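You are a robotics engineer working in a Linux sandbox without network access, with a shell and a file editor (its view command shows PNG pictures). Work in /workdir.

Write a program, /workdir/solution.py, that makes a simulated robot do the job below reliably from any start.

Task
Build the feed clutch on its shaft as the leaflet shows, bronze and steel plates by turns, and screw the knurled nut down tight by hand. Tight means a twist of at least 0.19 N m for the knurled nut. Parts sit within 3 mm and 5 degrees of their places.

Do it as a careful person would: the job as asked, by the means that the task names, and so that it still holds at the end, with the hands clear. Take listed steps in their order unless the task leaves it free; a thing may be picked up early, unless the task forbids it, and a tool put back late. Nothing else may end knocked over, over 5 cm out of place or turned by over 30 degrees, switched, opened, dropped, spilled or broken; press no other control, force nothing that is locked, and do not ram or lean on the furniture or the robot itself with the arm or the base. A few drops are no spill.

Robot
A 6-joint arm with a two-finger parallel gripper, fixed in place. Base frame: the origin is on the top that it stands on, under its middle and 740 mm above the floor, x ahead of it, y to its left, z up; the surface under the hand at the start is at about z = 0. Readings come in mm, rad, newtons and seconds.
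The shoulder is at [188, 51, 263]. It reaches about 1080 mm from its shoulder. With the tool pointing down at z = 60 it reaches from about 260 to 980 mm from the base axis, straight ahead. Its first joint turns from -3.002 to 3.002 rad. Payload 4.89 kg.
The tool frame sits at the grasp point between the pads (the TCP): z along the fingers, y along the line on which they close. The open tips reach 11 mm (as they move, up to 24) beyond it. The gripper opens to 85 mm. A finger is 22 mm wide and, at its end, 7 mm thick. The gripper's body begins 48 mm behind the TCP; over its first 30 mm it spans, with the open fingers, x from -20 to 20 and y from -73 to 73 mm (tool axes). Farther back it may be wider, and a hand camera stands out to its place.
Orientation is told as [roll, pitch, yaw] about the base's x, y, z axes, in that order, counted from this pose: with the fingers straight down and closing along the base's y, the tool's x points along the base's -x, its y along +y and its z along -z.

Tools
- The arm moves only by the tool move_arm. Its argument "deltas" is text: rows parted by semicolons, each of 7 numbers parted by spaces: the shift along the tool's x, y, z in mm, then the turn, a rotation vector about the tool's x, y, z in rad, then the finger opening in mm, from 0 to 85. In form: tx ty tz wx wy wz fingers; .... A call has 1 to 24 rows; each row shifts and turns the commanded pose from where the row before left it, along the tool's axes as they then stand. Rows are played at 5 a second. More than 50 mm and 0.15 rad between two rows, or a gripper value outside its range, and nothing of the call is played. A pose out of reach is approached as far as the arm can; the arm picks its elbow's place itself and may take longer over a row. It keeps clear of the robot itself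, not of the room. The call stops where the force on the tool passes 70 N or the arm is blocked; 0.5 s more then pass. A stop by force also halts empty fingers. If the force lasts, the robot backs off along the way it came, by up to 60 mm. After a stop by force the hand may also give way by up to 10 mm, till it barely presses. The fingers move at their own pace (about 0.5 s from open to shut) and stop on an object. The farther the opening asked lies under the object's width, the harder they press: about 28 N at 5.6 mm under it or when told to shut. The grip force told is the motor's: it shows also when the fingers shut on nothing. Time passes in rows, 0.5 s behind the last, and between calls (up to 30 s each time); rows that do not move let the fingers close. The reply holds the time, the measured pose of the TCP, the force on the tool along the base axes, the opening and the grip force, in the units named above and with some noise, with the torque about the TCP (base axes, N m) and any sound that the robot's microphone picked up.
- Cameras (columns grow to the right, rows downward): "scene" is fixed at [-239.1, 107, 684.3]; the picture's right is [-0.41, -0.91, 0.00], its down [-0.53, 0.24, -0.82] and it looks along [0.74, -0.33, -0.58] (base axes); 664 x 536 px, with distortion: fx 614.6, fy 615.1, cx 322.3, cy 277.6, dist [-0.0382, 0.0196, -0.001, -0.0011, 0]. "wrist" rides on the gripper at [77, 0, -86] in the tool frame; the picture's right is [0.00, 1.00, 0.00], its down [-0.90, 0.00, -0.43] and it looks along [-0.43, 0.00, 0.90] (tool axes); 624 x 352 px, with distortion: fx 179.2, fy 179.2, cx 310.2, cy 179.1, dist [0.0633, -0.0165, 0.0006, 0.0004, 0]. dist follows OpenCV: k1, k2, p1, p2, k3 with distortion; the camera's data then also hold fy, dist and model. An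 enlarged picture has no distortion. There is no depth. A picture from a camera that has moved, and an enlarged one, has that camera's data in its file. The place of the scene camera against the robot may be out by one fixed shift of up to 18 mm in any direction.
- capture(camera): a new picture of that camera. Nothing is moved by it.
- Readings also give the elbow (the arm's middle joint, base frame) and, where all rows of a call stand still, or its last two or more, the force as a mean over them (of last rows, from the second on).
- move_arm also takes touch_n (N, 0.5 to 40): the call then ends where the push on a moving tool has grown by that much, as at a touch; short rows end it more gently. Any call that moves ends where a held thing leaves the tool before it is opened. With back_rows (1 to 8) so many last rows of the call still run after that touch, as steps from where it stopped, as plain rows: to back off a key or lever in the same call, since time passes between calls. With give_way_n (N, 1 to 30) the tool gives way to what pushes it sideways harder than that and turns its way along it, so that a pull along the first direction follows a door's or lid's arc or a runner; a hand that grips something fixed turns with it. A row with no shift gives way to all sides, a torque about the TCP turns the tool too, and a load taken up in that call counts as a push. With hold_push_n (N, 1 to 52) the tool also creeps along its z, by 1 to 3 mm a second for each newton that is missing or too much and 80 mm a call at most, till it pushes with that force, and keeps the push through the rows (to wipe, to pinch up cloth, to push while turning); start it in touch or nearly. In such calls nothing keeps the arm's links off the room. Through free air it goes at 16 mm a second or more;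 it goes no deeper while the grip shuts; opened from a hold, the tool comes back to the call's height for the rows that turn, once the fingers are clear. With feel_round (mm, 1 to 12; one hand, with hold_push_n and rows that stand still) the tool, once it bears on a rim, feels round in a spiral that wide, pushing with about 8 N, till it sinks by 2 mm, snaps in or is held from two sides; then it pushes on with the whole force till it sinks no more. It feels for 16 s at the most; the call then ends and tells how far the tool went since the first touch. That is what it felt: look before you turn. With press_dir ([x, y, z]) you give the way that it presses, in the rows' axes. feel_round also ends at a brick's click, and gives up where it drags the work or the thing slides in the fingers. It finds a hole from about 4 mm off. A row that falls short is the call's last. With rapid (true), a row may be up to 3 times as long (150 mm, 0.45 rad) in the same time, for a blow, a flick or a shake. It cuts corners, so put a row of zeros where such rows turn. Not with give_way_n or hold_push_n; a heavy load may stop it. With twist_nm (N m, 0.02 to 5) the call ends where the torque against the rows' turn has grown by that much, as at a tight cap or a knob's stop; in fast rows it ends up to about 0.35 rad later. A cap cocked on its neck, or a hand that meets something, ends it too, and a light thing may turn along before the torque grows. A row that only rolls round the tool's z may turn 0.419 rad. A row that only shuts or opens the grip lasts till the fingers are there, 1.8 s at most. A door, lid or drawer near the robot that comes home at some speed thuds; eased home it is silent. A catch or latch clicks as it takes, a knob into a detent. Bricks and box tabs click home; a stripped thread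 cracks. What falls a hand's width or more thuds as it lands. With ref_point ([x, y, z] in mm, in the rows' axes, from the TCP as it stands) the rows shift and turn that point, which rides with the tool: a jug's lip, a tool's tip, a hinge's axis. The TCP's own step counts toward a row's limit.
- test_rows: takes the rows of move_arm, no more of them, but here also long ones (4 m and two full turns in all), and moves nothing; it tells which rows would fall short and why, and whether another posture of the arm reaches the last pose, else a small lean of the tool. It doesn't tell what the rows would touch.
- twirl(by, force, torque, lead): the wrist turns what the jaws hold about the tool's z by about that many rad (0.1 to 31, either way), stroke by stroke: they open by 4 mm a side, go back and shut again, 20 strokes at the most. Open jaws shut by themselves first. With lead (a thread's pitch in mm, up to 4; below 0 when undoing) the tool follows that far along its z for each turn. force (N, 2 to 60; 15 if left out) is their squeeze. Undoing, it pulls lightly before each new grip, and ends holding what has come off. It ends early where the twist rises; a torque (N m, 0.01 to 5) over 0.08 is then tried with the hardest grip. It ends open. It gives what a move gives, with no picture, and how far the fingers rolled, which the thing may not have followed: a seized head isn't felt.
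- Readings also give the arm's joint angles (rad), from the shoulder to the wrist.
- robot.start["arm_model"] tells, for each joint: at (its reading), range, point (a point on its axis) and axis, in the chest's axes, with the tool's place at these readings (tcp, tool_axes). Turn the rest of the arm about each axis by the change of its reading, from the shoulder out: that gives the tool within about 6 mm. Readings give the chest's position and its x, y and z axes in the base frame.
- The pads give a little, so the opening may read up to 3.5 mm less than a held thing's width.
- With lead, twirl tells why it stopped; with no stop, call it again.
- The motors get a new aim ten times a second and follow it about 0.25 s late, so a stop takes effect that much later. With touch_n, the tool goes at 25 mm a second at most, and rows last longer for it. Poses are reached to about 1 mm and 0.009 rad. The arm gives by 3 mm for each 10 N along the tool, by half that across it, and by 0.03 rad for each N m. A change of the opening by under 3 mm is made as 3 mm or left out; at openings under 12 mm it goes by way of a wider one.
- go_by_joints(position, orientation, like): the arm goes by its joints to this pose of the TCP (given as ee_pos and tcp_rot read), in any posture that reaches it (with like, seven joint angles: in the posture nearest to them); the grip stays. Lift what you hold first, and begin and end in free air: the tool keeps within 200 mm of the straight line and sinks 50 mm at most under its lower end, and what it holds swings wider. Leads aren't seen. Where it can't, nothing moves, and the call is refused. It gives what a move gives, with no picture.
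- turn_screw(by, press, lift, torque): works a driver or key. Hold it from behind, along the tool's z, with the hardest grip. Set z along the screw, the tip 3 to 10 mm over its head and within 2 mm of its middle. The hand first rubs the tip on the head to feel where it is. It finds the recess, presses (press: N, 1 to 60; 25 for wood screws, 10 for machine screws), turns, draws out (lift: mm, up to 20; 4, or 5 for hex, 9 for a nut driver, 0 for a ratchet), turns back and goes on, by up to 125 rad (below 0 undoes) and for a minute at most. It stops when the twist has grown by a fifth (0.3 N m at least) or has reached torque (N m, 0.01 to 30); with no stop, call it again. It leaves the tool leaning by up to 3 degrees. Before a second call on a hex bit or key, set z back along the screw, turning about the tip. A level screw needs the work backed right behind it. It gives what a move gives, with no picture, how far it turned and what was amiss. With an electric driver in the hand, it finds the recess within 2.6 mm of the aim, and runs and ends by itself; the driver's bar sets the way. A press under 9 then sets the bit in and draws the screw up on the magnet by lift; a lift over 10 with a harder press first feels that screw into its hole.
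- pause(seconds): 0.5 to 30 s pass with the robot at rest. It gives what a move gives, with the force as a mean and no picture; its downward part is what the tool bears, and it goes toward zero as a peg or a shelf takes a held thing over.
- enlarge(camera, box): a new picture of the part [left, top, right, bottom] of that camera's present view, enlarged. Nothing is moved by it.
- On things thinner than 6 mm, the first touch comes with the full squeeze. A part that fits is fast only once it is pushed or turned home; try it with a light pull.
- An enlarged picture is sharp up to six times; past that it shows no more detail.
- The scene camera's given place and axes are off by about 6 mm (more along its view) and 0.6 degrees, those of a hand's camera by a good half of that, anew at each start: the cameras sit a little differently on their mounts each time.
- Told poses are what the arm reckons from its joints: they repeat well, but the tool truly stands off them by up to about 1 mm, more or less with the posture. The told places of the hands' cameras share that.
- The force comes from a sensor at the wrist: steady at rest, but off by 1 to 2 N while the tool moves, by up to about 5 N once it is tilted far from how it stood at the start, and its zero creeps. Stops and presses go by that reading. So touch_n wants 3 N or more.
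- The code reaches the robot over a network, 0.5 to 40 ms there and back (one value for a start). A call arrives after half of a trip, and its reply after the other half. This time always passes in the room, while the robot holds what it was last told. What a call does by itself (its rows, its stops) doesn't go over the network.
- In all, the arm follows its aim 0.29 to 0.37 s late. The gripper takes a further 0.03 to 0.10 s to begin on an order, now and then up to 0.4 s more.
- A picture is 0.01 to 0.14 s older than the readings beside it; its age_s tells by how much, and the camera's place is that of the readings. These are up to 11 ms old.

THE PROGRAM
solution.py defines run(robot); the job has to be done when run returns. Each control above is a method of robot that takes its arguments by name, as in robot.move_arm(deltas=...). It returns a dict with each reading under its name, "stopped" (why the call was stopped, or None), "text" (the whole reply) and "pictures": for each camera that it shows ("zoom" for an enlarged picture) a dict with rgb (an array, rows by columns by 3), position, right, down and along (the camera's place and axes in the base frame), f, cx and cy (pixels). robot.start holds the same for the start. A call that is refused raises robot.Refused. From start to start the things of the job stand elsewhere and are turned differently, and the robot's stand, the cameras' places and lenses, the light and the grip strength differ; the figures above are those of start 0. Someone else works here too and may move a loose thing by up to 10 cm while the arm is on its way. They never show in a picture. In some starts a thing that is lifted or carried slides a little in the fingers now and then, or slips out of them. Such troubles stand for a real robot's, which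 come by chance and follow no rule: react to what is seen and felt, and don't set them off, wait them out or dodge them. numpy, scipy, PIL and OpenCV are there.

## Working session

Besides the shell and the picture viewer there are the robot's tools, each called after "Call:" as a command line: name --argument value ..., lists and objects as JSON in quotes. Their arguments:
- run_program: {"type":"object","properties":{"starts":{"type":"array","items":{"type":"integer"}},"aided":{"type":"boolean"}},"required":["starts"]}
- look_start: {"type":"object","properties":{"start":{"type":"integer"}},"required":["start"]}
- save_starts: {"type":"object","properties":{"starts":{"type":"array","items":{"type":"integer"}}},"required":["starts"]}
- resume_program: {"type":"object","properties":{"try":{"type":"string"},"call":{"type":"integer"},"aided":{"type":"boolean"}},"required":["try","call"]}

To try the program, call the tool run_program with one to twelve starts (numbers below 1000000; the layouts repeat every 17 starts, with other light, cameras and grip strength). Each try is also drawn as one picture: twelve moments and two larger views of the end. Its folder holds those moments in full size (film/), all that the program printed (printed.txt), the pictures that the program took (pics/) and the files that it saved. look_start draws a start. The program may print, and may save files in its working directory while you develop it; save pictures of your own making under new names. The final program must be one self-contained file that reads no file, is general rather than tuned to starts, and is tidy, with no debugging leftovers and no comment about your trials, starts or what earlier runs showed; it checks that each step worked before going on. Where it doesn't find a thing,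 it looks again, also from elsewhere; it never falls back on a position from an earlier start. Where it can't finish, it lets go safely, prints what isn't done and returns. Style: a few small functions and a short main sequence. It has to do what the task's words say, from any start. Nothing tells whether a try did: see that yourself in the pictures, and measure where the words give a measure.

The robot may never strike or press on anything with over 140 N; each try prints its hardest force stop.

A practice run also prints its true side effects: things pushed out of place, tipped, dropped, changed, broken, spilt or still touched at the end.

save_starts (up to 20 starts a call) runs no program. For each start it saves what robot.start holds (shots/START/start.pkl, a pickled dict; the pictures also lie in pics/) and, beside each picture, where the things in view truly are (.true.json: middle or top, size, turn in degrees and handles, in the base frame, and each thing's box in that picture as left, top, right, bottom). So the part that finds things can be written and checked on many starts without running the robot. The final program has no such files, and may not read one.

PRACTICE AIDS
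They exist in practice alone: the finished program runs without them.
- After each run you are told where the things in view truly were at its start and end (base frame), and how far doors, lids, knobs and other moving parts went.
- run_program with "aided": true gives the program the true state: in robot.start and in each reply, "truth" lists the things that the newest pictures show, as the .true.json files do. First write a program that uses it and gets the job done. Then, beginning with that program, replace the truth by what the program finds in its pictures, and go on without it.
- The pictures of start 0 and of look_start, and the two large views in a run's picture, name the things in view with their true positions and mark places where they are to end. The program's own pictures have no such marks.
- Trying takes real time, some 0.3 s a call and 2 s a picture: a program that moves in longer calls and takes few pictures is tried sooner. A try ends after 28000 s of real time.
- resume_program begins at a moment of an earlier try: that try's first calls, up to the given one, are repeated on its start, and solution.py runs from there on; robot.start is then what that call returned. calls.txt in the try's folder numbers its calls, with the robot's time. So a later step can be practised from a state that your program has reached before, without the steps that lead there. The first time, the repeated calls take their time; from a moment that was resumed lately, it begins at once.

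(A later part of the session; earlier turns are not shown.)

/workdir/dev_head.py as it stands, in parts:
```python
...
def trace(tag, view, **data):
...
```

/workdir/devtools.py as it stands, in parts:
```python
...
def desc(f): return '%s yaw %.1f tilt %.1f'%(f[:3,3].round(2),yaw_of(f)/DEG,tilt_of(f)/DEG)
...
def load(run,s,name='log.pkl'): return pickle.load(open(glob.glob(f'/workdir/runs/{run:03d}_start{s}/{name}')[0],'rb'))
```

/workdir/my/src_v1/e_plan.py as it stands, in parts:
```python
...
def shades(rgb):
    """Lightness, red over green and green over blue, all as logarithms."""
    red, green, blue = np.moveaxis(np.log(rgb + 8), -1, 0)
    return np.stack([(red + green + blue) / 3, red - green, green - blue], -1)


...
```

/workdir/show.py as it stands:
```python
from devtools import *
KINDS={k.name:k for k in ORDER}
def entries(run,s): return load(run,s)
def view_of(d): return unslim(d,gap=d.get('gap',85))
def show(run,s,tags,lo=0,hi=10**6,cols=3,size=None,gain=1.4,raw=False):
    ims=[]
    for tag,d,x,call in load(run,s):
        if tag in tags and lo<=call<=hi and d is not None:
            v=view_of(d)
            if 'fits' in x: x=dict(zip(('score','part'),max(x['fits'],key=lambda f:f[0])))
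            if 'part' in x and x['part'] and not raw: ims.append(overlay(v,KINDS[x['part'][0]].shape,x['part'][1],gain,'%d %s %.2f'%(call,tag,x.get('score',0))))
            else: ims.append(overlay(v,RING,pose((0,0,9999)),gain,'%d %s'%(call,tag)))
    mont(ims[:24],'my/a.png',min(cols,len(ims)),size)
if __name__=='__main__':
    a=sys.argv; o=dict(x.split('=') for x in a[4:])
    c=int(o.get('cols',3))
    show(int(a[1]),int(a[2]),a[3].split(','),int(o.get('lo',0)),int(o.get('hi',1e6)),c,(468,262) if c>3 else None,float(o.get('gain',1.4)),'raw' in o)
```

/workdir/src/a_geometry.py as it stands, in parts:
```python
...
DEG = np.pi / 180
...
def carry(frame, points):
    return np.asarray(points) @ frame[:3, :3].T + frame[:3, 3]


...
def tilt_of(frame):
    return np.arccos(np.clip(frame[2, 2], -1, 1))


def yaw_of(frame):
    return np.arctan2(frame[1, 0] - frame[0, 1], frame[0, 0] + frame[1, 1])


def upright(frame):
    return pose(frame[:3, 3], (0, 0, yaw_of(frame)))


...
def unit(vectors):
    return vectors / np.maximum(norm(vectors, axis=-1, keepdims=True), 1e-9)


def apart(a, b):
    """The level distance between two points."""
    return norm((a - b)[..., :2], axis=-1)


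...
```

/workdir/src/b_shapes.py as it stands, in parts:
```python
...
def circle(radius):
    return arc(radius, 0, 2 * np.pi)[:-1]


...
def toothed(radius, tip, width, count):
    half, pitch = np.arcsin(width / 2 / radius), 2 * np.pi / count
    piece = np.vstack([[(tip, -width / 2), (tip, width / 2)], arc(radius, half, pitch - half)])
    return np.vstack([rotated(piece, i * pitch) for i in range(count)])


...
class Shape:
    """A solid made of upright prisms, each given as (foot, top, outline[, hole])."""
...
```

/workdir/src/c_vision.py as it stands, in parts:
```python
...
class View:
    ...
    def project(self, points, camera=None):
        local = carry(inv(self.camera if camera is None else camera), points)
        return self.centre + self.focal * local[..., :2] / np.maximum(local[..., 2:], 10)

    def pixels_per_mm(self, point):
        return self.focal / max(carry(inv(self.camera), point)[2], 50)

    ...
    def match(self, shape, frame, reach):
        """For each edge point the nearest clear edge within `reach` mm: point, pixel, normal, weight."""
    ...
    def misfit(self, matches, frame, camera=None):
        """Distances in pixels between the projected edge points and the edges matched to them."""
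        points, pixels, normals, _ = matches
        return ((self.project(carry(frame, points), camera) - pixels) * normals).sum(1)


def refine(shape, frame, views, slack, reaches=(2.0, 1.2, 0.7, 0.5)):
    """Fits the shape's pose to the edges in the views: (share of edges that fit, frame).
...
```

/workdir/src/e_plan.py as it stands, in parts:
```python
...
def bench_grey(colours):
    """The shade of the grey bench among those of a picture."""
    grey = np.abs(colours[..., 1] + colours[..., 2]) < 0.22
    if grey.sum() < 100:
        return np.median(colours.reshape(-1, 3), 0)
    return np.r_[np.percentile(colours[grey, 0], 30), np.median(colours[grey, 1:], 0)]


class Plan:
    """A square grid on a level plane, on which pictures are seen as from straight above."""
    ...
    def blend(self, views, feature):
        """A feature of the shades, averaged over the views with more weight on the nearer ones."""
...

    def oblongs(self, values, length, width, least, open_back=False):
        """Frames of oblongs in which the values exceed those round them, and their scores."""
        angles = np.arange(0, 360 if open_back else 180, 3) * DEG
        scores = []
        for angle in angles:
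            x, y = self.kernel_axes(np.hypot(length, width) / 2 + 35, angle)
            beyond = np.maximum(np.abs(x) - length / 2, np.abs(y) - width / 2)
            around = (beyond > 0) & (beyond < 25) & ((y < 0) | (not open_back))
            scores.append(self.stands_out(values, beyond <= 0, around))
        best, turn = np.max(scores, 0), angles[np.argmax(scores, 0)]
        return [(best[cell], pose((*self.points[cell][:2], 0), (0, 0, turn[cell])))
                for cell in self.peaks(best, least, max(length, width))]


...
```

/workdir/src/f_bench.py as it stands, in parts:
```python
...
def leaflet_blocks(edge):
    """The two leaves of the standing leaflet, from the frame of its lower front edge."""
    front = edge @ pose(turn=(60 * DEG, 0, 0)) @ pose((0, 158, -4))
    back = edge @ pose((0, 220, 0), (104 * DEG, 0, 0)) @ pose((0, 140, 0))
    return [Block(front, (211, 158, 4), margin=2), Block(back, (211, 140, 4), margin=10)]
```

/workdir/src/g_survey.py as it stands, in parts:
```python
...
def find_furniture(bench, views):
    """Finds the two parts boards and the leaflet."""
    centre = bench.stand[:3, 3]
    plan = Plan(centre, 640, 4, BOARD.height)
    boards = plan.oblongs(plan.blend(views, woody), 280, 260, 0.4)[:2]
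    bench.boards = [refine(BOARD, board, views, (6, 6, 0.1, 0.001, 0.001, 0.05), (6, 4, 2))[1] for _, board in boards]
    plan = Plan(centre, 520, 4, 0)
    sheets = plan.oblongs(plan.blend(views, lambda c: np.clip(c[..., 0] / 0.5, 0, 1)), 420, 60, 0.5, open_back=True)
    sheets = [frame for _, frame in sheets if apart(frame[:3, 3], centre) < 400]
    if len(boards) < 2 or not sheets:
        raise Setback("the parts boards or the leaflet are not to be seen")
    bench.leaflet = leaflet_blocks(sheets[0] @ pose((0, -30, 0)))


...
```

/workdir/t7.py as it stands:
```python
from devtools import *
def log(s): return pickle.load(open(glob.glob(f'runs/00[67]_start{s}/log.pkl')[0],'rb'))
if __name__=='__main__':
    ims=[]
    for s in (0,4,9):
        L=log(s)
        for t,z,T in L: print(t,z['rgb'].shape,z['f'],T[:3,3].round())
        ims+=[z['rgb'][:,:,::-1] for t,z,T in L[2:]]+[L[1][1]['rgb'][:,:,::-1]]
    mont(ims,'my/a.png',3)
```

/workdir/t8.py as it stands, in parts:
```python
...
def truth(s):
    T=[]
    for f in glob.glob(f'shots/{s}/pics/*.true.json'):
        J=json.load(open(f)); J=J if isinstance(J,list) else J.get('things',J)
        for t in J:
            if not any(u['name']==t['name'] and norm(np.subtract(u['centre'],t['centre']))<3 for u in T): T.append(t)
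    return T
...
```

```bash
    guesses = [at_height(seat, z) @ spin(turn) for z in np.arange(seat[2, 3], SHAFT_TOP + 2, 2) for turn in turns]
    guesses.sort(key=lambda guess: -view.slide(kind.shape, guess, 0)[0])
    fits = [refine(kind.shape, guess, [view], (0.4, 0.4, 4, tilt, tilt, 0.2)) for guess in [seat, *guesses[:6]]
            for tilt in (0.001, 0.1)]
    score, frame = max(fits, key=lambda fit: fit[0] - 0.05 * (tilt_of(fit[1]) > 2 * DEG))
    trace('seated', view, score=score, part=Part(kind, frame), off=(frame - seat)[:3, 3])
    if score > 0.3 and frame[2, 3] > seat[2, 3] - 3.5 and bench.looks_right(kind, frame, view):
        return Part(kind, frame)
    return None


def check_shaft(arm, bench):
    """Counts the part that is due as fitted if it lies on its seat; takes it off again if it has caught."""
    kind, seat, view = ORDER[len(bench.stack)], bench.seat(), look_at_shaft(arm, bench)
    part = find_on_shaft(bench, kind, view)
    highest = THREAD_TOP + 2 if kind is KNURLED_NUT else seat[2, 3] + 3.5
    if part and part.frame[2, 3] < highest and tilt_of(part.frame) < 5 * DEG:
        part.frame = seat @ spin(yaw_of(inv(seat) @ part.frame))
        bench.stack.append(part)
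    elif part:
        take(arm, bench, part)
        arm.line(raised(arm.aim, SHAFT_TOP + 12 - part.frame[2, 3]), step=4, touch_n=15)
    bench.unchecked = False
    for drum in bench.stack[1:2]:
        view.blockers = view.blockers[:1] + bench.hiding(drum.middle, but=drum)
        score, frame = refine(DRUM, drum.frame, [view], (0.3, 0.3, 1, 0.001, 0.001, 0.1), (3, 2, 1.2, 0.7, 0.5))
        trace('drum', None, score=score, yaw=yaw_of(frame) / DEG)
        drum.frame = drum.frame @ spin(yaw_of(inv(drum.frame) @ frame) * (score > 0.25))


def tighten(arm, bench):
    raise SystemExit
EOF
cat > src/j_main.py <<'EOF'


# -------------------------------------------------------------------- the job

PATIENCE = 20


def advance(arm, bench):
    """Takes the step of the job that is due."""
    if not bench.leaflet:
        study_stand(arm, bench)
    elif len(bench.stack) == len(ORDER):
        tighten(arm, bench)
    elif arm.held and is_awkward(arm.held):
        put_down(arm, bench)
    elif arm.held:
        mount(arm, bench)
    elif bench.unchecked:
        check_shaft(arm, bench)
    elif bench.next_part() is None:
        survey(arm, bench)
    else:
        pick_up(arm, bench, bench.next_part())


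def withdraw(arm, bench):
    """Puts down what is in the fingers and takes the open hand up and clear."""
    if arm.held:
        put_down(arm, bench)
    visit(arm, bench, arm.tool[:3, 3] * (1, 1, 0) + 300 * UP, yaw_of(arm.tool @ TOOL_DOWN))


def recover(arm, bench):
    """Gets clear after a setback, and forgets what may no longer be true."""
    try:
        withdraw(arm, bench)
    except Setback as setback:
        print(f"Setback while getting clear: {setback}.")
    bench.disturbed = bench.unchecked = bool(bench.leaflet)
    bench.loose = [part for part in bench.loose if [part.kind] != ORDER[len(bench.stack):][:1]]


def run(robot):
    arm, bench, steps = Arm(robot), Bench(), Counter()
    arm, bench = trace_begin(robot, arm, bench)
    while not bench.tight and steps[len(bench.stack)] < PATIENCE:
        steps[len(bench.stack)] += 1
        trace_step(arm, bench)
        try:
            advance(arm, bench)
        except Setback as setback:
            print(f"Setback: {setback}.")
            trace('setback', None, why=setback)
            recover(arm, bench)
    recover(arm, bench)
    undone = [f"fit the {kind.name}" for kind in ORDER[len(bench.stack):]] + ["tighten the knurled nut"]
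    print("The clutch is built and its nut is tight." if bench.tight else f"Not done: {', '.join(undone)}.")
EOF
cat > dev_head.py <<'EOF'


import pickle, time, traceback, base64, types
LOG = []
RESUME = None
np.set_printoptions(suppress=True, precision=2, linewidth=200)
KINDS = {k.name: k for k in ORDER}
def slim(v):
    return None if v is None else dict(rgb=cv2.imencode('.jpg', v.rgb.astype(np.uint8), [1, 97])[1], told=v.told, camera=v.camera, f=v.focal, c=v.centre, tool=v.tool, gap=v.gap)
def plain(x):
    if isinstance(x, Part): return (x.kind.name, x.frame.copy())
    if isinstance(x, Exception): return str(x)
    if isinstance(x, dict): return {getattr(k, 'name', k): plain(v) for k, v in x.items()}
    if isinstance(x, (list, tuple)): return [plain(v) for v in x]
    return x
def freeze(x):
    if isinstance(x, Part): return ('Part', x.kind.name, x.frame.copy())
    if isinstance(x, Block): return ('Block', x.frame, x.half, x.rounding, x.margin)
    if isinstance(x, list): return [freeze(v) for v in x]
    return x
def thaw(x):
    if isinstance(x, tuple) and x and isinstance(x[0], str): return Part(KINDS[x[1]], x[2]) if x[0] == 'Part' else Block(*x[1:])
    if isinstance(x, list): return [thaw(v) for v in x]
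    return x
STATE = {}
def snapshot():
    arm, bench = STATE['arm'], STATE['bench']
    a = {k: freeze(v) for k, v in vars(arm).items() if k not in ('robot', 'lens')}
    a['lens'] = dict(f=arm.lens['f'], cx=arm.lens['cx'], cy=arm.lens['cy'], shape=arm.lens['rgb'].shape)
    return dict(arm=a, bench={k: freeze(v) for k, v in vars(bench).items()}, calls=STATE['calls'])
def trace(tag, view, **data):
    if data.pop('state', False): LOG.append(('state', None, snapshot(), STATE['calls']))
    LOG.append((tag, slim(view), plain(data), STATE['calls']))
    if tag in ('wide', 'fit'): return
    def show(v):
        if isinstance(v, Part): return '%s %s yaw %.1f tilt %.1f' % (v.kind.name, v.frame[:3, 3].round(1), yaw_of(v.frame) / DEG, tilt_of(v.frame) / DEG)
        if isinstance(v, np.ndarray) and v.shape == (4, 4): return '%s' % v[:3, 3].round(1)
        if isinstance(v, (float, np.floating)): return '%.2f' % v
        return str(v)
    STATE['out'].write('%d %s %s\n' % (STATE['calls'], tag, ' '.join('%s=%s' % (k, show(v)) for k, v in data.items()))); STATE['out'].flush()
def trace_step(arm, bench):
    LOG.append(('state', None, snapshot(), STATE['calls']))
def instrument(robot):
    STATE.update(calls=0, out=open('trace.txt', 'w'))
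    orig = Arm.picture
    def pic(self, *a):
        v = orig(self, *a); v.tool = self.tool.copy(); v.gap = self.gap; return v
    Arm.picture = pic
    for name in ('move_arm', 'enlarge', 'twirl', 'pause', 'test_rows', 'capture'):
        def wrap(f, name=name):
            def g(**k):
                r = f(**k); STATE['calls'] += 1; STATE['reply'] = r
                extra = [l for l in r['text'].split('\n') if not l.startswith(('t:', 'ee_pos', 'tcp_rot', 'joint', 'elbow', 'chest', 'finger_', 'contact_force', 'mean force', 'ft_torque'))]
                extra = [l for l in extra if l and 'changed by as much as was asked' not in l]
                if name != 'enlarge' and extra:
                    STATE['out'].write('%d   ! %s t=%.0f F=%s gap=%s %s\n' % (STATE['calls'], name, r['t'], r['contact_force'], r['finger_gap'], ' | '.join(extra)))
                return r
            return g
        setattr(robot, name, wrap(getattr(robot, name)))
def trace_begin(robot, arm, bench):
    STATE.update(arm=arm, bench=bench)
    if RESUME:
        for k, v in RESUME['arm'].items():
            if k != 'lens': setattr(arm, k, thaw(v))
        for k, v in RESUME['bench'].items(): setattr(bench, k, thaw(v))
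        STATE['calls'] = RESUME['calls']
    return arm, bench
real_run = run
def experiment(robot): real_run(robot)
def run(robot):
    instrument(robot)
    if RESUME:
        lens = dict(RESUME['arm']['lens']); lens['rgb'] = np.zeros(lens['shape'], np.uint8)
        robot.start['pictures'] = dict(wrist=lens)
    try:
        experiment(robot)
    except BaseException:
        traceback.print_exc()
    STATE['out'].write('cpu %.0f\n' % time.process_time()); STATE['out'].flush()
    pickle.dump(LOG, open('log.pkl', 'wb'))
EOF
cat > resume.py <<'EOF'
import sys,glob,pickle,base64,os
run,call=int(sys.argv[1]),int(sys.argv[2]); d=glob.glob(f'runs/{run:03d}_start{sys.argv[3] if len(sys.argv)>3 and sys.argv[3].isdigit() else "*"}')[0]
S=[x for t,_,x,c in pickle.load(open(d+'/log.pkl','rb')) if t=='state' and c<=call][-1]
open('my/resume_tail.py','w').write('RESUME = pickle.loads(base64.b64decode(%r))\n'%base64.b64encode(pickle.dumps(S)))
os.system('./build.sh dev_head.py my/resume_tail.py '+' '.join(a for a in sys.argv[3:] if a.endswith('.py')))
print(d,'call',S['calls'],'stack',len(S['bench']['stack']),'held',S['arm']['held'] and S['arm']['held'][1])
EOF
sed -i 's/    v=View(dict(rgb=d\[.rgb.\],/    v=View(dict(rgb=d["rgb"] if d["rgb"].ndim==3 else cv2.imdecode(d["rgb"],1),/' devtools.py
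./build.sh dev_head.py && python3 -m pyflakes solution.py 2>&1 | head; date
```

```text
python3.13: No module named pyflakes
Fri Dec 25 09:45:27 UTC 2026
```

Call:
run_program --starts '[7]'

```text
start 7: the program ran to its end; ended at 434 s after 381 calls; force stops 0; side effects: none; picture: runs/019_start7/film.png
truly, at the start (base frame, mm): thrust ring middle [964.0, -347.0, 26.0], turned -165.0 degrees; clutch drum middle [602.0, -199.0, 24.0], turned -38.0 degrees; splined hub middle [767.0, -401.0, 35.0], turned -131.0 degrees; lugged bronze plate middle [918.0, -173.0, 26.0], turned 179.0 degrees; splined steel plate middle [391.0, -266.0, 26.0], turned -165.0 degrees; lugged bronze plate middle [829.0, -196.0, 26.0], turned -173.0 degrees; splined steel plate middle [299.0, -263.0, 26.0], turned -131.0 degrees; lugged bronze plate middle [740.0, -220.0, 26.0], turned -165.0 degrees; splined steel plate middle [207.0, -259.0, 26.0], turned -97.0 degrees; lugged bronze plate middle [941.0, -260.0, 26.0], turned -157.0 degrees; splined steel plate middle [387.0, -356.0, 26.0], turned -63.0 degrees; lugged bronze plate middle [852.0, -283.0, 26.0], turned -149.0 degrees; pressure plate middle [286.0, -445.0, 21.0], turned -12.0 degrees; clutch spring middle [426.0, -174.0, 12.0], turned 58.0 degrees; spring collar middle [384.0, -446.0, 27.0], turned 178.0 degrees; knurled nut middle [324.0, -526.0, 7.0], turned 79.0 degrees
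truly, at the end (base frame, mm): thrust ring middle [964.0, -347.0, 26.0], turned -165.0 degrees; clutch drum middle [602.0, -199.0, 24.0], turned -38.0 degrees; splined hub middle [767.0, -401.0, 35.0], turned -131.0 degrees; lugged bronze plate middle [918.0, -173.0, 26.0], turned 179.0 degrees; splined steel plate middle [391.0, -266.0, 26.0], turned -165.0 degrees; lugged bronze plate middle [829.0, -196.0, 26.0], turned -173.0 degrees; splined steel plate middle [299.0, -263.0, 26.0], turned -131.0 degrees; lugged bronze plate middle [740.0, -220.0, 26.0], turned -165.0 degrees; splined steel plate middle [207.0, -259.0, 26.0], turned -97.0 degrees; lugged bronze plate middle [941.0, -260.0, 26.0], turned -157.0 degrees; splined steel plate middle [387.0, -356.0, 26.0], turned -63.0 degrees; lugged bronze plate middle [852.0, -283.0, 26.0], turned -149.0 degrees; pressure plate middle [286.0, -445.0, 21.0], turned -12.0 degrees; clutch spring middle [426.0, -174.0, 12.0], turned 58.0 degrees; spring collar middle [384.0, -446.0, 27.0], turned 178.0 degrees; knurled nut middle [324.0, -526.0, 7.0], turned 79.0 degrees
Setback: the parts boards or the leaflet are not to be seen.
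Setback: the parts boards or the leaflet are not to be seen.
Setback: the parts boards or the leaflet are not to be seen.
Setback: the parts boards or the leaflet are not to be seen.
Setback: the parts boards or the leaflet are not to be seen.
Setback: the parts boards or the leaflet are not to be seen.
Setback: the parts boards or the leaflet are not to be seen.
Setback: the parts boards or the leaflet are not to be seen.
Setback: the parts boards or the leaflet are not to be seen.
Setback: the parts boards or the leaflet are not to be seen.
Setback: the parts boards or the leaflet are not to be seen.
Setback: the parts boards or the leaflet are not to be seen.
Setback: the parts boards or the leaflet are not to be seen.
Setback: the parts boards or the leaflet are not to be seen.
Setback: the parts boards or the leaflet are not to be seen.
Setback: the parts boards or the leaflet are not to be seen.
Setback: the parts boards or the leaflet are not to be seen.
Setback: the parts boards or the leaflet are not to be seen.
Setback: the parts boards or the leaflet are not to be seen.
Setback: the parts boards or the leaflet are not to be seen.
Not done: fit the thrust ring, fit the clutch drum, fit the splined hub, fit the bronze plate, fit the steel plate, fit the bronze plate, fit the steel plate, fit the bronze plate, fit the steel plate, fit the bronze plate, fit the steel plate, fit the bronze plate, fit the pressure plate, fit the clutch spring, fit the spring collar, fit the knurled nut, tighten the knurled nut.
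```

```bash
cd /workdir && cat > t19.py <<'EOF'
from show import *
run,s=int(sys.argv[1]),int(sys.argv[2])
L=load(run,s); V=[view_of(d) for t,d,x,c in L if t=='wide'][:8]
st=[x for t,d,x,c in L if t=='state' and x['bench']['stand'] is not None][0]['bench']['stand']; print(desc(st))
centre=st[:3,3]
plan=Plan(centre,640,4,14); w=plan.blend(V,woody); print([(round(float(a),2),desc(b)) for a,b in plan.oblongs(w,280,260,.1)[:3]])
plan=Plan(centre,640,4,0); p=plan.blend(V,lambda c: np.clip(c[...,0]/.5,0,1)); print([(round(float(a),2),desc(b)) for a,b in plan.oblongs(p,420,60,.2,open_back=True)[:3]])
print(np.array([bench_grey(shades(v.rgb[::4,::4])) for v in V]).T)
cv2.imwrite('my/a.png',np.uint8(255*np.hstack([w,p])))
EOF
python3 t19.py 19 7; diff my/src_v1/e_plan.py <(sed -n '/the bench from above/,/^class Part/p' runs/015_start7/solution.py) | head -30
```

```text
[ 569.61 -325.55    0.  ] yaw -0.1 tilt 0.0
[(0.71, '[ 849.61 -281.55    0.  ] yaw 15.0 tilt 0.0'), (0.67, '[ 297.61 -349.55    0.  ] yaw 177.0 tilt 0.0')]
[(0.75, '[225.61 194.45   0.  ] yaw -78.0 tilt 0.0'), (0.7, '[ 689.61 -513.55    0.  ] yaw 180.0 tilt 0.0'), (0.66, '[1205.61 -149.55    0.  ] yaw -90.0 tilt 0.0')]
[[4.76 5.07 4.54 4.55 4.63 4.83 4.63 4.55]
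 [0.02 0.05 0.02 0.03 0.05 0.03 0.03 0.02]
 [0.06 0.1  0.06 0.06 0.09 0.07 0.06 0.06]]
1d0
< 
111a111,114
> 
> 
> @dataclass(eq=False)
> class Part:
```

View /workdir/my/a.png

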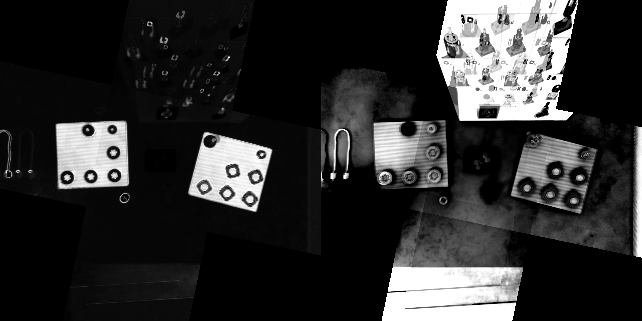

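```bash
cd /workdir && python3 - <<'EOF'
from t8 import truth
import json,glob,numpy as np
for s in range(17):
    T=truth(s)
    print(s,[(u['name'][:7],u['centre'][:2],u['yaw']) for u in T if u['name'] in('leaflet','parts board')])
EOF
cat t8.py | head -12; ls runs/012_start4 runs/012_start6
```

```text
0 []
1 []
2 []
3 []
4 []
5 []
6 []
7 []
8 []
9 []
10 []
11 []
12 []
13 []
14 []
15 [('parts b', [434.0, -3.0], -20.0)]
16 []
from devtools import *
from t7 import log
def truth(s):
    T=[]
    for f in glob.glob(f'shots/{s}/pics/*.true.json'):
        J=json.load(open(f)); J=J if isinstance(J,list) else J.get('things',J)
        for t in J:
            if not any(u['name']==t['name'] and norm(np.subtract(u['centre'],t['centre']))<3 for u in T): T.append(t)
    return T
if __name__=='__main__':
  ims=[]
  for s in range(17):
runs/012_start4:
calls.txt
film
film.png
log.pkl
pics
printed.txt
solution.py

runs/012_start6:
calls.txt
film
film.png
log.pkl
pics
printed.txt
solution.py
```

```bash
cd /workdir && python3 - <<'EOF'
def sub(path, old, new, count=1):
    s=open(path).read()
    assert old in s, (path, old)
    open(path,'w').write(s.replace(old,new,count))
sub('src/e_plan.py','def oblongs(self, values, length, width, least, open_back=False):','def oblongs(self, values, length, width, least, within=np.inf, open_back=False):')
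sub('src/e_plan.py','''        best, turn = np.max(scores, 0), angles[np.argmax(scores, 0)]
''','''        best, turn = np.max(scores, 0), angles[np.argmax(scores, 0)]
        best[apart(self.points, self.points.mean((0, 1))) > within] = least
''')
sub('src/g_survey.py','''    sheets = plan.oblongs(plan.blend(views, lambda c: np.clip(c[..., 0] / 0.5, 0, 1)), 420, 60, 0.5, open_back=True)
    sheets = [frame for _, frame in sheets if apart(frame[:3, 3], centre) < 400]
''','''    paper = plan.blend(views, lambda colours: np.clip(colours[..., 0] / 0.5, 0, 1))
    sheets = plan.oblongs(paper, 420, 60, 0.45, within=340, open_back=True)
    trace('furniture', None, boards=[(round(float(a), 2), b[:2, 3]) for a, b in boards], sheets=[(round(float(a), 2), b[:2, 3], round(yaw_of(b) / DEG)) for a, b in sheets])
''')
sub('src/g_survey.py','leaflet_blocks(sheets[0] @','leaflet_blocks(sheets[0][1] @')
sub('src/j_main.py','PATIENCE = 20','PATIENCE = 12')
EOF
./build.sh dev_head.py
```

```text
(no output)
```

Call:
run_program --starts '[7]'

```text
start 7: the program ran to its end; ended at 389 s after 319 calls; force stops 0; side effects: none; picture: runs/020_start7/film.png
truly, at the start (base frame, mm): thrust ring middle [964.0, -347.0, 26.0], turned -165.0 degrees; clutch drum middle [602.0, -199.0, 24.0], turned -38.0 degrees; splined hub middle [767.0, -401.0, 35.0], turned -131.0 degrees; lugged bronze plate middle [918.0, -173.0, 26.0], turned 179.0 degrees; splined steel plate middle [391.0, -266.0, 26.0], turned -165.0 degrees; lugged bronze plate middle [829.0, -196.0, 26.0], turned -173.0 degrees; splined steel plate middle [299.0, -263.0, 26.0], turned -131.0 degrees; lugged bronze plate middle [740.0, -220.0, 26.0], turned -165.0 degrees; splined steel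 plate middle [207.0, -259.0, 26.0], turned -97.0 degrees; lugged bronze plate middle [941.0, -260.0, 26.0], turned -157.0 degrees; splined steel plate middle [387.0, -356.0, 26.0], turned -63.0 degrees; lugged bronze plate middle [852.0, -283.0, 26.0], turned -149.0 degrees; pressure plate middle [286.0, -445.0, 21.0], turned -12.0 degrees; clutch spring middle [426.0, -174.0, 12.0], turned 58.0 degrees; spring collar middle [384.0, -446.0, 27.0], turned 178.0 degrees; knurled nut middle [324.0, -526.0, 7.0], turned 79.0 degrees
truly, at the end (base frame, mm): clutch drum middle [570.0, -325.0, 62.0], turned -89.0 degrees; splined hub middle [570.0, -325.0, 69.0], turned -180.0 degrees; lugged bronze plate middle [918.0, -173.0, 26.0], turned 179.0 degrees; lugged bronze plate middle [570.0, -326.0, 67.0], turned -178.0 degrees; splined steel plate middle [570.0, -326.0, 87.0], turned -121.0 degrees; lugged bronze plate middle [569.0, -325.0, 54.0], turned -179.0 degrees; splined steel plate middle [189.0, -404.0, 16.0], turned -106.0 degrees; lugged bronze plate middle [941.0, -260.0, 26.0], turned -157.0 degrees; lugged bronze plate middle [569.0, -325.0, 60.0], turned -179.0 degrees; pressure plate middle [286.0, -445.0, 21.0], turned -12.0 degrees; clutch spring middle [426.0, -174.0, 12.0], turned 58.0 degrees; spring collar middle [384.0, -446.0, 27.0], turned 178.0 degrees; knurled nut middle [324.0, -526.0, 7.0], turned 79.0 degrees; parts board middle [296.0, -348.0, 14.0], turned 178.0 degrees; white oil tube middle [14.0, -372.0, 3.0]; white tube end middle [39.0, -266.0, 6.0], turned 180.0 degrees
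Setback: the fingers did not close on the steel plate.
Setback: there is no room to take hold of the steel plate.
Setback: there is no room to take hold of the steel plate.
Not done: fit the steel plate, fit the bronze plate, fit the steel plate, fit the bronze plate, fit the pressure plate, fit the clutch spring, fit the spring collar, fit the knurled nut, tighten the knurled nut.
```

```bash
cd /workdir; grep -v ' far \| near ' runs/020_start7/trace.txt | cut -c1-170 | sed 's/  */ /g' | head -150
```

```text
18 furniture boards=[(0.72, array([ 849.46, -281.41])), (0.68, array([ 297.46, -349.41]))] sheets=[(0.7, array([ 689.46, -513.41]), 180)]
70 survey missing=[]
77 gripped gap=34.00 off=[0.23 0.2 0.57] lean=16.00
80 held score=0.95 part=thrust ring [ 570.1 -324.9 146.1] yaw -29.8 tilt 1.1 expected=[ 569.4 -324.1 146.1]
86 lowered z=64.47 foot=64.50 at=[-0.54 -0.06]
90 seated score=0.78 part=thrust ring [ 569.4 -325.1 35.3] yaw -0.2 tilt 0.6 off=[-0.15 0.1 1.31]
97 gripped gap=61.40 off=[-0.02 -0.53 0.85] lean=0.00
100 held score=0.37 part=clutch drum [ 568.9 -326.1 145.7] yaw -0.2 tilt 1.2 expected=[ 569.1 -325. 145.4]
106 lowered z=40.99 foot=42.00 at=[ 0.91 -0.68]
110 seated score=0.43 part=clutch drum [ 569.5 -325.2 38.3] yaw 0.4 tilt 0.2 off=[ 0.04 -0.06 0.32]
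110 drum score=0.43 yaw=0.36
117 gripped gap=30.00 off=[ 0.38 -0.22 0.33] lean=0.00
120 held score=0.62 part=splined hub [ 569.8 -325.7 146.5] yaw -0.1 tilt 1.0 expected=[ 570. -325.6 146.1]
126 lowered z=61.14 foot=61.00 at=[-0.21 0.34]
130 seated score=0.51 part=splined hub [ 569.6 -325.2 49.1] yaw -0.0 tilt 1.6 off=[ 0.07 -0.01 1.14]
130 drum score=0.41 yaw=0.22
137 gripped gap=60.70 off=[-0.65 0.03 0.95] lean=0.00
140 held score=0.72 part=bronze plate [ 568.9 -323.9 147.6] yaw 0.2 tilt 0.7 expected=[ 569.7 -325.4 146. ]
142 lowered z=70.16 foot=71.00 at=[0.6 0.7]
146 seated score=0.43 part=bronze plate [ 569.3 -325.2 51. ] yaw 0.9 tilt 1.7 off=[-0.18 -0.03 -0.97]
146 drum score=0.45 yaw=0.16
153 gripped gap=50.00 off=[-0.2 -0. 0.1] lean=0.00
156 held score=0.79 part=steel plate [ 568.8 -324.5 146.7] yaw -0.0 tilt 0.6 expected=[ 569.7 -325. 146.6]
159 lowered z=91.25 foot=90.00 at=[ 0.16 -0.14]
163 seated score=0.61 part=steel plate [ 569.4 -325. 56. ] yaw -1.1 tilt 0.0 off=[-0.12 0.14 0.47]
163 drum score=0.44 yaw=0.18
170 gripped gap=60.70 off=[-0.45 -0.28 -0.15] lean=0.00
173 held score=0.73 part=bronze plate [ 568.2 -324.7 148. ] yaw 0.3 tilt 0.7 expected=[ 569.2 -325.7 146.1]
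175 lowered z=88.41 foot=72.30 at=[0.62 0.33]
176 pressed turn=0 z=83.61
177 lowered z=72.51 foot=72.30 at=[0.3 0.28]
181 seated score=0.60 part=bronze plate [ 569.3 -325.1 58.9] yaw 0.8 tilt 1.9 off=[-0.19 0.12 0.64]
181 drum score=0.46 yaw=0.18
188 gripped gap=50.00 off=[ 0.32 -0.12 0.3 ] lean=0.00
191 held score=0.76 part=steel plate [ 569.7 -325.3 147.6] yaw 119.5 tilt 1.0 expected=[ 569.8 -325.6 147. ]
193 lowered z=89.31 foot=89.80 at=[0.28 0.16]
197 seated score=0.60 part=steel plate [ 569.5 -325. 62.8] yaw -0.9 tilt 0.0 off=[-0.03 0.15 1.03]
197 drum score=0.46 yaw=0.29
204 gripped gap=60.70 off=[ 0.2 -0.46 -0.15] lean=0.00
207 held score=0.70 part=bronze plate [ 568.2 -326.3 147. ] yaw -0.0 tilt 1.8 expected=[ 569. -325.7 145.7]
209 lowered z=73.39 foot=72.10 at=[ 0.2 -0.62]
213 seated score=0.46 part=bronze plate [ 569.5 -325.7 64.7] yaw 2.0 tilt 0.6 off=[-0.02 -0.48 0.15]
213 drum score=0.51 yaw=0.39
220 gripped gap=50.00 off=[0.27 0.25 0.3 ] lean=0.00
223 held score=0.76 part=steel plate [ 569.1 -324.1 147.1] yaw 60.3 tilt 0.7 expected=[ 569.3 -324.9 146.3]
225 lowered z=89.91 foot=89.60 at=[-0.12 -0.21]
229 seated score=0.31 part=steel plate [ 569.4 -325.3 92.3] yaw 3.0 tilt 7.2 off=[-0.13 -0.16 24.21]
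232 gripped gap=28.50 off=[4.25 3.9 3.94] lean=0.00
234 setback why=the fingers did not close on the steel plate
237 seated score=0.28 part=steel plate [ 569.5 -325.3 85.6] yaw 52.3 tilt 0.0 off=[ 0.01 -0.07 17.54]
237 drum score=0.44 yaw=0.38
258 survey missing=[]
258 setback why=there is no room to take hold of the steel plate
261 seated score=0.30 part=steel plate [ 569.5 -325.4 81.8] yaw -1.6 tilt 1.2 off=[-0.02 -0.23 13.65]
261 drum score=0.49 yaw=0.48
282 survey missing=[]
282 setback why=there is no room to take hold of the steel plate
285 seated score=0.30 part=steel plate [ 569.5 -325.4 82.6] yaw -1.3 tilt 0.0 off=[-0.05 -0.22 14.45]
285 drum score=0.50 yaw=0.73
306 survey missing=[]
313 gripped gap=50.00 off=[ 0.1 -0.33 0.2 ] lean=0.00
316 put part=steel plate [ 188.4 -404.5 15.3] yaw 14.7 tilt 0.1 stop=stopped in row 12: the force on the tool
cpu 72
```

```bash
cd /workdir && python3 show.py 20 7 seated lo=190 hi=270 cols=2 raw=1 gain=1.2; ls -l --time-style=full-iso runs/020_start7 | cut -c30-
```

```text
333 1970-01-01 00:00:00.000000000 +0000 calls.txt
096 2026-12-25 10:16:06.036316340 +0000 film
279 1970-01-01 00:00:00.000000000 +0000 film.png
744 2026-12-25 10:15:45.032315454 +0000 log.pkl
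288 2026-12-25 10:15:19.581776742 +0000 pics
385 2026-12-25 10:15:45.025979471 +0000 printed.txt
188 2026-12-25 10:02:27.510875745 +0000 solution.py
706 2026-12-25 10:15:45.025979471 +0000 trace.txt
```

View /workdir/my/a.png

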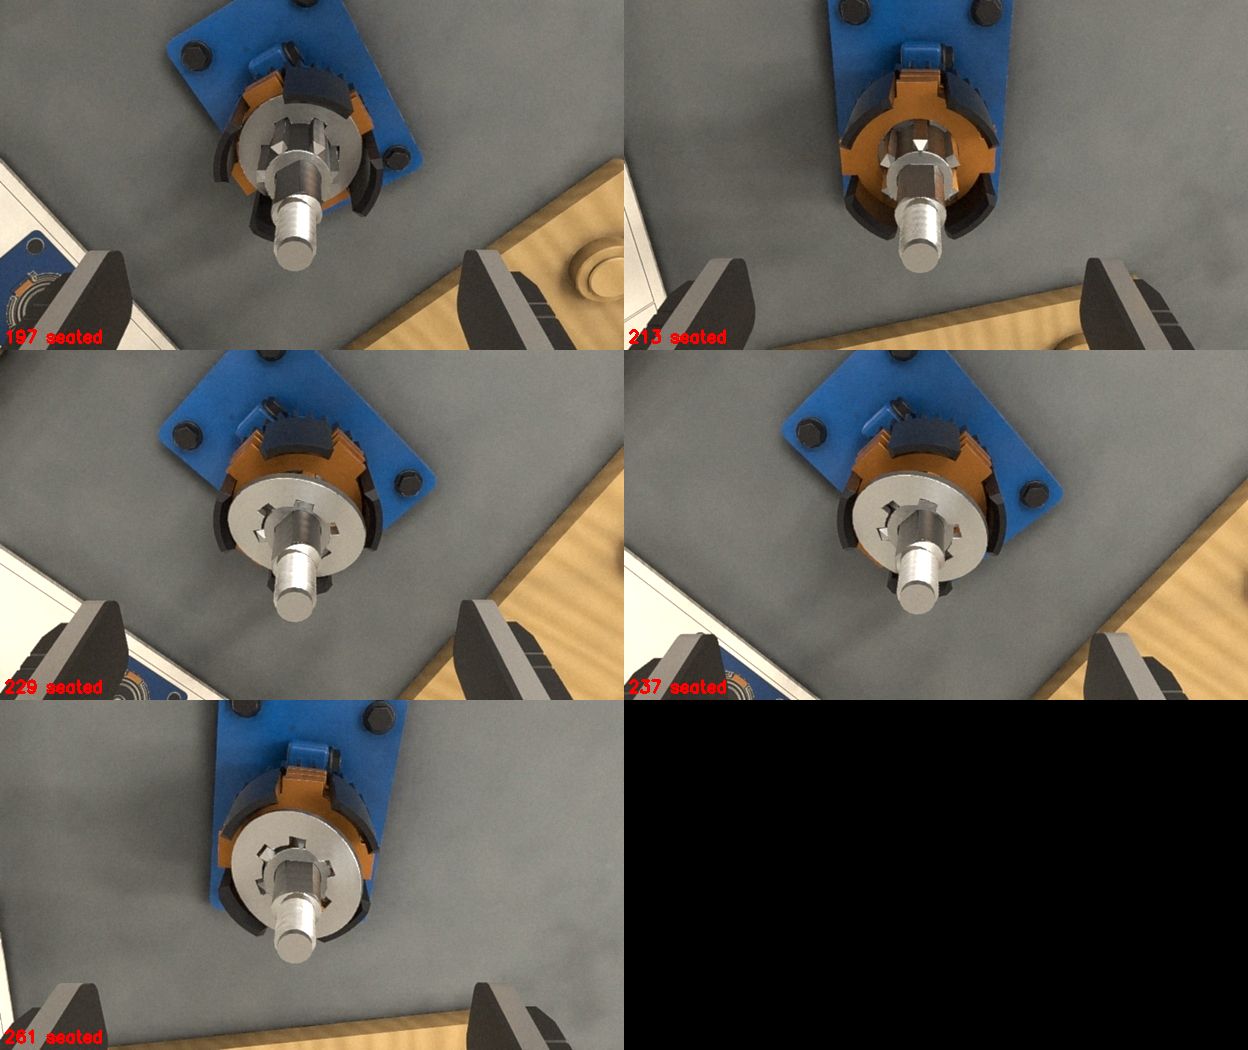

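```bash
cd /workdir && cat > dims.py <<'EOF'
from show import *
def residuals(shape,frame,v,reach=0.9):
    pts,px,n,w=m=v.match(shape,frame,reach)
    rad=unit(pts*(1,1,0)); sgn=((v.project(carry(frame,pts+rad*.1))-v.project(carry(frame,pts)))*n).sum(1)*10
    r=-v.misfit(m,frame); ok=(w>.4)&(np.abs(sgn)>.6*v.pixels_per_mm(frame[:3,3]))
    return np.c_[norm(pts[:,:2],axis=1),pts[:,2],r/np.where(ok,sgn,1),w][ok]
def summary(R):
    R=np.vstack(R); keys=np.round(R[:,:2]*[1,2])/[1,2]; out=[]
    for k in np.unique(keys,axis=0):
        s=(keys==k).all(1)
        if s.sum()>len(R)*.03: out.append('r%.1f z%.1f: %+.2f±%.2f (%d%%)'%(np.median(R[s,0]),k[1],np.median(R[s,2]),R[s,2].std(),100*s.mean()))
    return '; '.join(out)
def main(runs):
  R={};Z={};H={}
  for run,s in runs:
    for tag,d,x,c in load(run,s):
        if tag not in('near','held') or x['score']<.3: continue
        k=KINDS[x['part'][0]]; f=x['part'][1]; v=view_of(d); e=v.camera[:3,3]
        if tag=='near':
            if tilt_of(f)>5*DEG: continue
            z=min((0,14,24),key=lambda z:abs(z-f[2,3])); g=upright(f); g[:3,3]=e+(g[:3,3]-e)*(z-e[2])/(g[2,3]-e[2])
            sc,g=refine(k.shape,g,[v],(9,9,.001,1e-5,1e-5,.2))
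            R.setdefault(k,[]).append(residuals(k.shape,g,v))
            Z.setdefault(k,[]).append(refine(k.shape,g,[v],(9,9,9,1e-5,1e-5,.2))[1][2,3]-z)
        else:
            sc,g=refine(k.shape,f,[v],(4,4,4,.2,.2,.2)); T=inv(d['tool'])
            H.setdefault(k,[]).append(np.r_[(T@g)[:3,3]-(T@x['expected'])[:3,3],(T@g)[1,3],(T@g)[:2,2]/DEG-(T@x['expected'])[:2,2]/DEG,sc])
  for k in R:
    print(k.name,len(R[k]),summary(R[k]),'dz',np.percentile(Z[k],[0,50,100]))
    if k in H: print('    held dx dy dz y tx ty score',np.median(H[k],0),np.std(H[k],0))
if __name__=='__main__': main([tuple(map(int,a.split(':'))) for a in sys.argv[1:]])
EOF
python3 dims.py 15:7 20:7; python3 show.py 20 7 held hi=180 cols=2 gain=1.3
```

```text
thrust ring 2 r8.2 z0.5: +0.05±0.36 (16%); r8.2 z3.5: +0.08±0.22 (15%); r17.0 z0.5: -0.09±0.12 (30%); r17.0 z3.5: -0.15±0.16 (37%) dz [-0.69 -0.57 -0.45]
    held dx dy dz y tx ty score [-0.65 -0.23  0.27 -0.3   0.14  0.96  0.94] [0.35 0.14 0.02 0.08 0.09 0.38 0.01]
clutch drum 2 r8.3 z0.0: +0.12±0.27 (3%); r8.3 z10.0: -0.14±0.28 (8%); r26.3 z10.0: +0.38±0.26 (8%); r26.3 z44.5: -0.08±0.32 (13%); r28.4 z47.0: +0.10±0.18 (11%); r29.0 z10.0: -0.22±0.41 (4%); r30.9 z10.0: -0.16±0.27 (3%); r30.9 z47.0: -0.01±0.07 (11%) dz [-0.04  0.03  0.11]
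    held dx dy dz y tx ty score [ 0.05 -0.5  -0.63 -0.02  0.51  0.07  0.36] [0.72 0.44 0.34 0.09 0.64 0.23 0.  ]
splined hub 2 r7.0 z42.0: -0.14±0.07 (3%); r8.3 z42.0: -0.16±0.19 (10%); r12.0 z4.0: -0.10±0.25 (3%); r12.0 z42.0: +0.03±0.23 (17%); r15.0 z37.5: -0.28±0.36 (6%); r25.0 z0.0: -0.16±0.44 (12%); r25.0 z4.0: -0.00±0.12 (29%) dz [-0.39 -0.29 -0.19]
    held dx dy dz y tx ty score [ 0.17 -0.22 -0.07 -0.29  0.77 -0.14  0.63] [0.33 0.09 0.34 0.03 0.02 0.   0.01]
bronze plate 8 r15.8 z0.0: +0.21±0.58 (15%); r15.8 z3.5: +0.05±0.16 (28%); r25.6 z0.0: -0.10±0.20 (11%); r25.6 z3.5: +0.09±0.26 (24%); r30.8 z3.5: -0.01±0.14 (11%) dz [-0.25  0.2   0.73]
    held dx dy dz y tx ty score [ 0.84 -0.05 -1.33 -0.13 -0.16  0.01  0.71] [0.32 0.72 0.4  0.15 0.16 0.92 0.02]
steel plate 8 r12.4 z0.0: -0.42±0.48 (5%); r12.4 z3.0: -0.01±0.08 (12%); r15.4 z0.0: +0.47±0.43 (3%); r15.4 z3.0: +0.23±0.07 (6%); r15.6 z3.0: +0.29±0.13 (5%); r25.0 z0.0: -0.43±0.37 (16%); r25.0 z3.0: +0.07±0.09 (48%) dz [0.16 0.52 0.69]
    held dx dy dz y tx ty score [ 0.24  0.08 -0.36 -0.24  0.55 -0.01  0.77] [0.3  0.38 0.23 0.19 0.09 0.19 0.01]
pressure plate 1 r8.3 z13.0: -0.09±0.21 (11%); r22.0 z10.5: -0.50±0.34 (7%); r22.0 z13.0: +0.00±0.34 (28%); r24.6 z0.0: -0.17±0.18 (13%); r24.6 z10.5: -0.08±0.32 (35%) dz [-1.23 -1.23 -1.23]
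    held dx dy dz y tx ty score [ 0.08 -0.35  0.75 -0.69  0.34  0.93  0.65] [0. 0. 0. 0. 0. 0. 0.]
clutch spring 1 r9.6 z1.5: +0.37±0.21 (12%); r9.6 z21.5: -0.06±0.21 (15%); r15.6 z1.5: -0.31±0.28 (25%); r15.6 z21.5: -0.15±0.23 (31%) dz [-2.36 -2.36 -2.36]
    held dx dy dz y tx ty score [-1.47 -0.59  1.13 -0.64  3.21  2.27  0.7 ] [0. 0. 0. 0. 0. 0. 0.]
spring collar 1 r6.2 z0.5: +0.02±0.31 (14%); r6.2 z4.5: +0.05±0.08 (13%); r17.0 z0.5: -0.16±0.43 (24%); r17.0 z4.5: -0.02±0.15 (43%) dz [-0.57 -0.57 -0.57]
    held dx dy dz y tx ty score [ 0.48 -1.01  0.39 -0.62  0.4   1.25  0.82] [0. 0. 0. 0. 0. 0. 0.]
```

View /workdir/my/a.png

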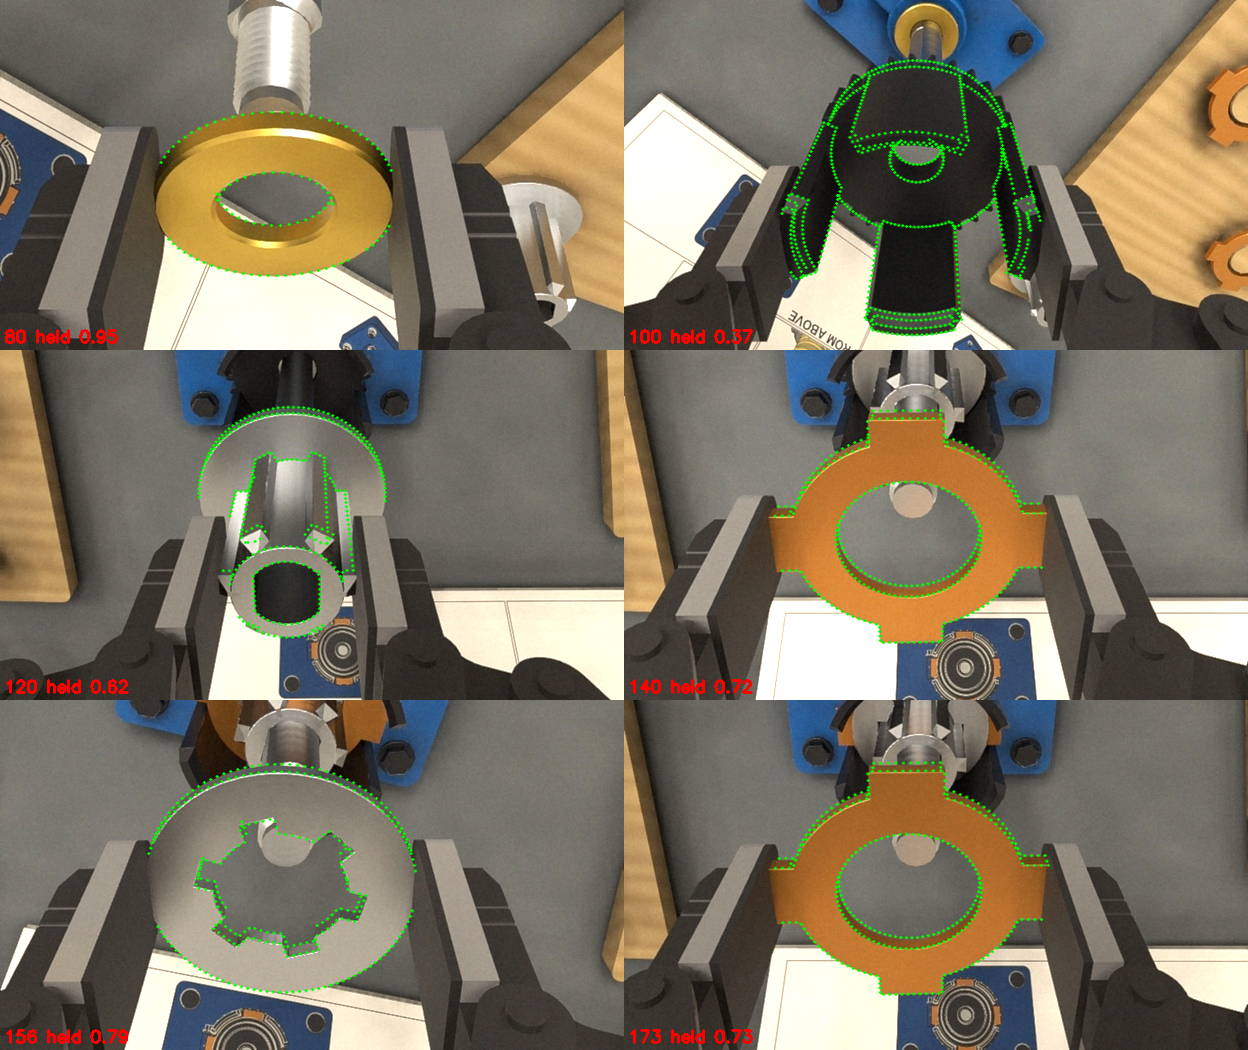

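```bash
cd /workdir && cat > t20.py <<'EOF'
from show import *
from scipy.optimize import minimize
MAKE={
'bronze plate':(lambda p:Shape((0,p[0],toothed(p[1],p[2],p[3],4),circle(p[4]))),[3.5,25.6,30.45,15,15.8]),
'steel plate':(lambda p:Shape((0,p[0],circle(p[1]),toothed(p[2],p[3],p[4],6))),[2.8,25,12.4,15.4,6.4]),
'pressure plate':(lambda p:Shape((0,p[0],circle(p[1]),circle(p[2])),(p[0],13,circle(p[3]),circle(p[2]))),[10.5,24.6,8.3,22]),
'clutch spring':(lambda p:Shape((p[0],23-p[0],circle(p[1]),circle(p[2])),creases=False),[1.6,15.6,9.6]),
'spring collar':(lambda p:Shape((p[0],5-p[0],circle(p[1]),circle(p[2])),creases=False),[.5,17,6.25]),
'thrust ring':(lambda p:Shape((p[0],4-p[0],circle(p[1]),circle(p[2])),creases=False),[.5,17,8.25]),
'knurled nut':(lambda p:Shape((p[0],14-p[0],circle(p[1]),circle(p[2])),creases=False),[.3,17.9,6.2]),
}
def gather(name,runs,most=14):
    V=[]
    for run,s in runs:
        for tag,d,x,c in load(run,s):
            if tag in('near','held','far') and x['score']>.3 and x['part'][0]==name:
                f=x['part'][1]; v=view_of(d); e=v.camera[:3,3]
                if tag=='held': V.append((v,f,(4,4,4,.2,.2,.2),x['expected'],d['tool']))
                elif tilt_of(f)<5*DEG:
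                    z=min((0,14,24),key=lambda z:abs(z-f[2,3])); g=upright(f); g[:3,3]=e+(g[:3,3]-e)*(z-e[2])/(g[2,3]-e[2])
                    V.append((v,g,(9,9,.001,1e-5,1e-5,.2),None,None))
    return V[::len(V)//most+1] 
def tune(name,runs):
    make,p=MAKE[name]; p=np.array(p,float); V=gather(name,runs,24)
    def ev(p,verbose=False):
        sh=make(p); F=[refine(sh,f,[v],sl,(.9,.6,.5)) for v,f,sl,*_ in V]
        if verbose:
            D=[(inv(T)@g)[:3,3]-(inv(T)@E)[:3,3] for (sc,g),(_,_,_,E,T) in zip(F,V) if E is not None]
            print(name,p,len(V),'score %.3f'%np.mean([a for a,_ in F]),'held bias',np.mean(D,0),np.std(D,0))
        return np.mean([a for a,_ in F])
    ev(p,True)
    for h in (.25,.15):
        for i in range(len(p)):
            e=np.eye(len(p))[i]*h; a,b,c=ev(p-e),ev(p),ev(p+e); den=2*b-a-c
            p[i]+=h*np.clip((c-a)/(2*den) if den>0 else 2*np.sign(c-a),-2,2)
    ev(p,True)
if __name__=='__main__':
    runs=[tuple(map(int,a.split(':'))) for a in sys.argv[2:]]
    for n in MAKE:
        if any(w in n for w in sys.argv[1].split(',')): tune(n,runs)
EOF
time python3 t20.py bronze,steel,pressure,clutch,collar,ring 15:7 20:7
```

```text
bronze plate [ 3.5  25.6  30.45 15.   15.8 ] 12 score 0.722 held bias [ 1.02  0.32 -1.44] [0.31 0.78 0.4 ]
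bronze plate [ 2.91 25.83 30.53 15.25 15.99] 12 score 0.829 held bias [ 0.12  0.25 -0.91] [0.32 0.76 0.42]
steel plate [ 2.8 25.  12.4 15.4  6.4] 23 score 0.738 held bias [ 0.35 -0.   -0.43] [0.3  0.38 0.21]
steel plate [ 2.11 25.09 12.49 15.87  6.34] 23 score 0.787 held bias [ 0.18  0.02 -0.83] [0.27 0.38 0.09]
pressure plate [10.5 24.6  8.3 22. ] 3 score 0.664 held bias [ 0.58 -0.2   0.26] [0. 0. 0.]
pressure plate [10.05 24.61  8.26 21.93] 3 score 0.697 held bias [ 0.45 -0.15  0.35] [0. 0. 0.]
clutch spring [ 1.6 15.6  9.6] 3 score 0.693 held bias [-1.48 -0.57  1.14] [0. 0. 0.]
clutch spring [ 2.28 15.83  9.4 ] 3 score 0.803 held bias [-0.97 -0.52  0.25] [0. 0. 0.]
spring collar [ 0.5  17.    6.25] 3 score 0.723 held bias [ 0.45 -1.01  0.42] [0. 0. 0.]
spring collar [ 1.05 16.68  6.07] 3 score 0.807 held bias [ 1.91 -0.92 -1.54] [0. 0. 0.]
thrust ring [ 0.5  17.    8.25] 6 score 0.836 held bias [-0.66 -0.23  0.28] [0.35 0.14 0.01]
thrust ring [ 0.64 16.89  8.23] 6 score 0.869 held bias [ 0.1  -0.18 -0.72] [0.39 0.14 0.08]
real	0m11.388s
user	0m11.156s
sys	0m0.404s
```

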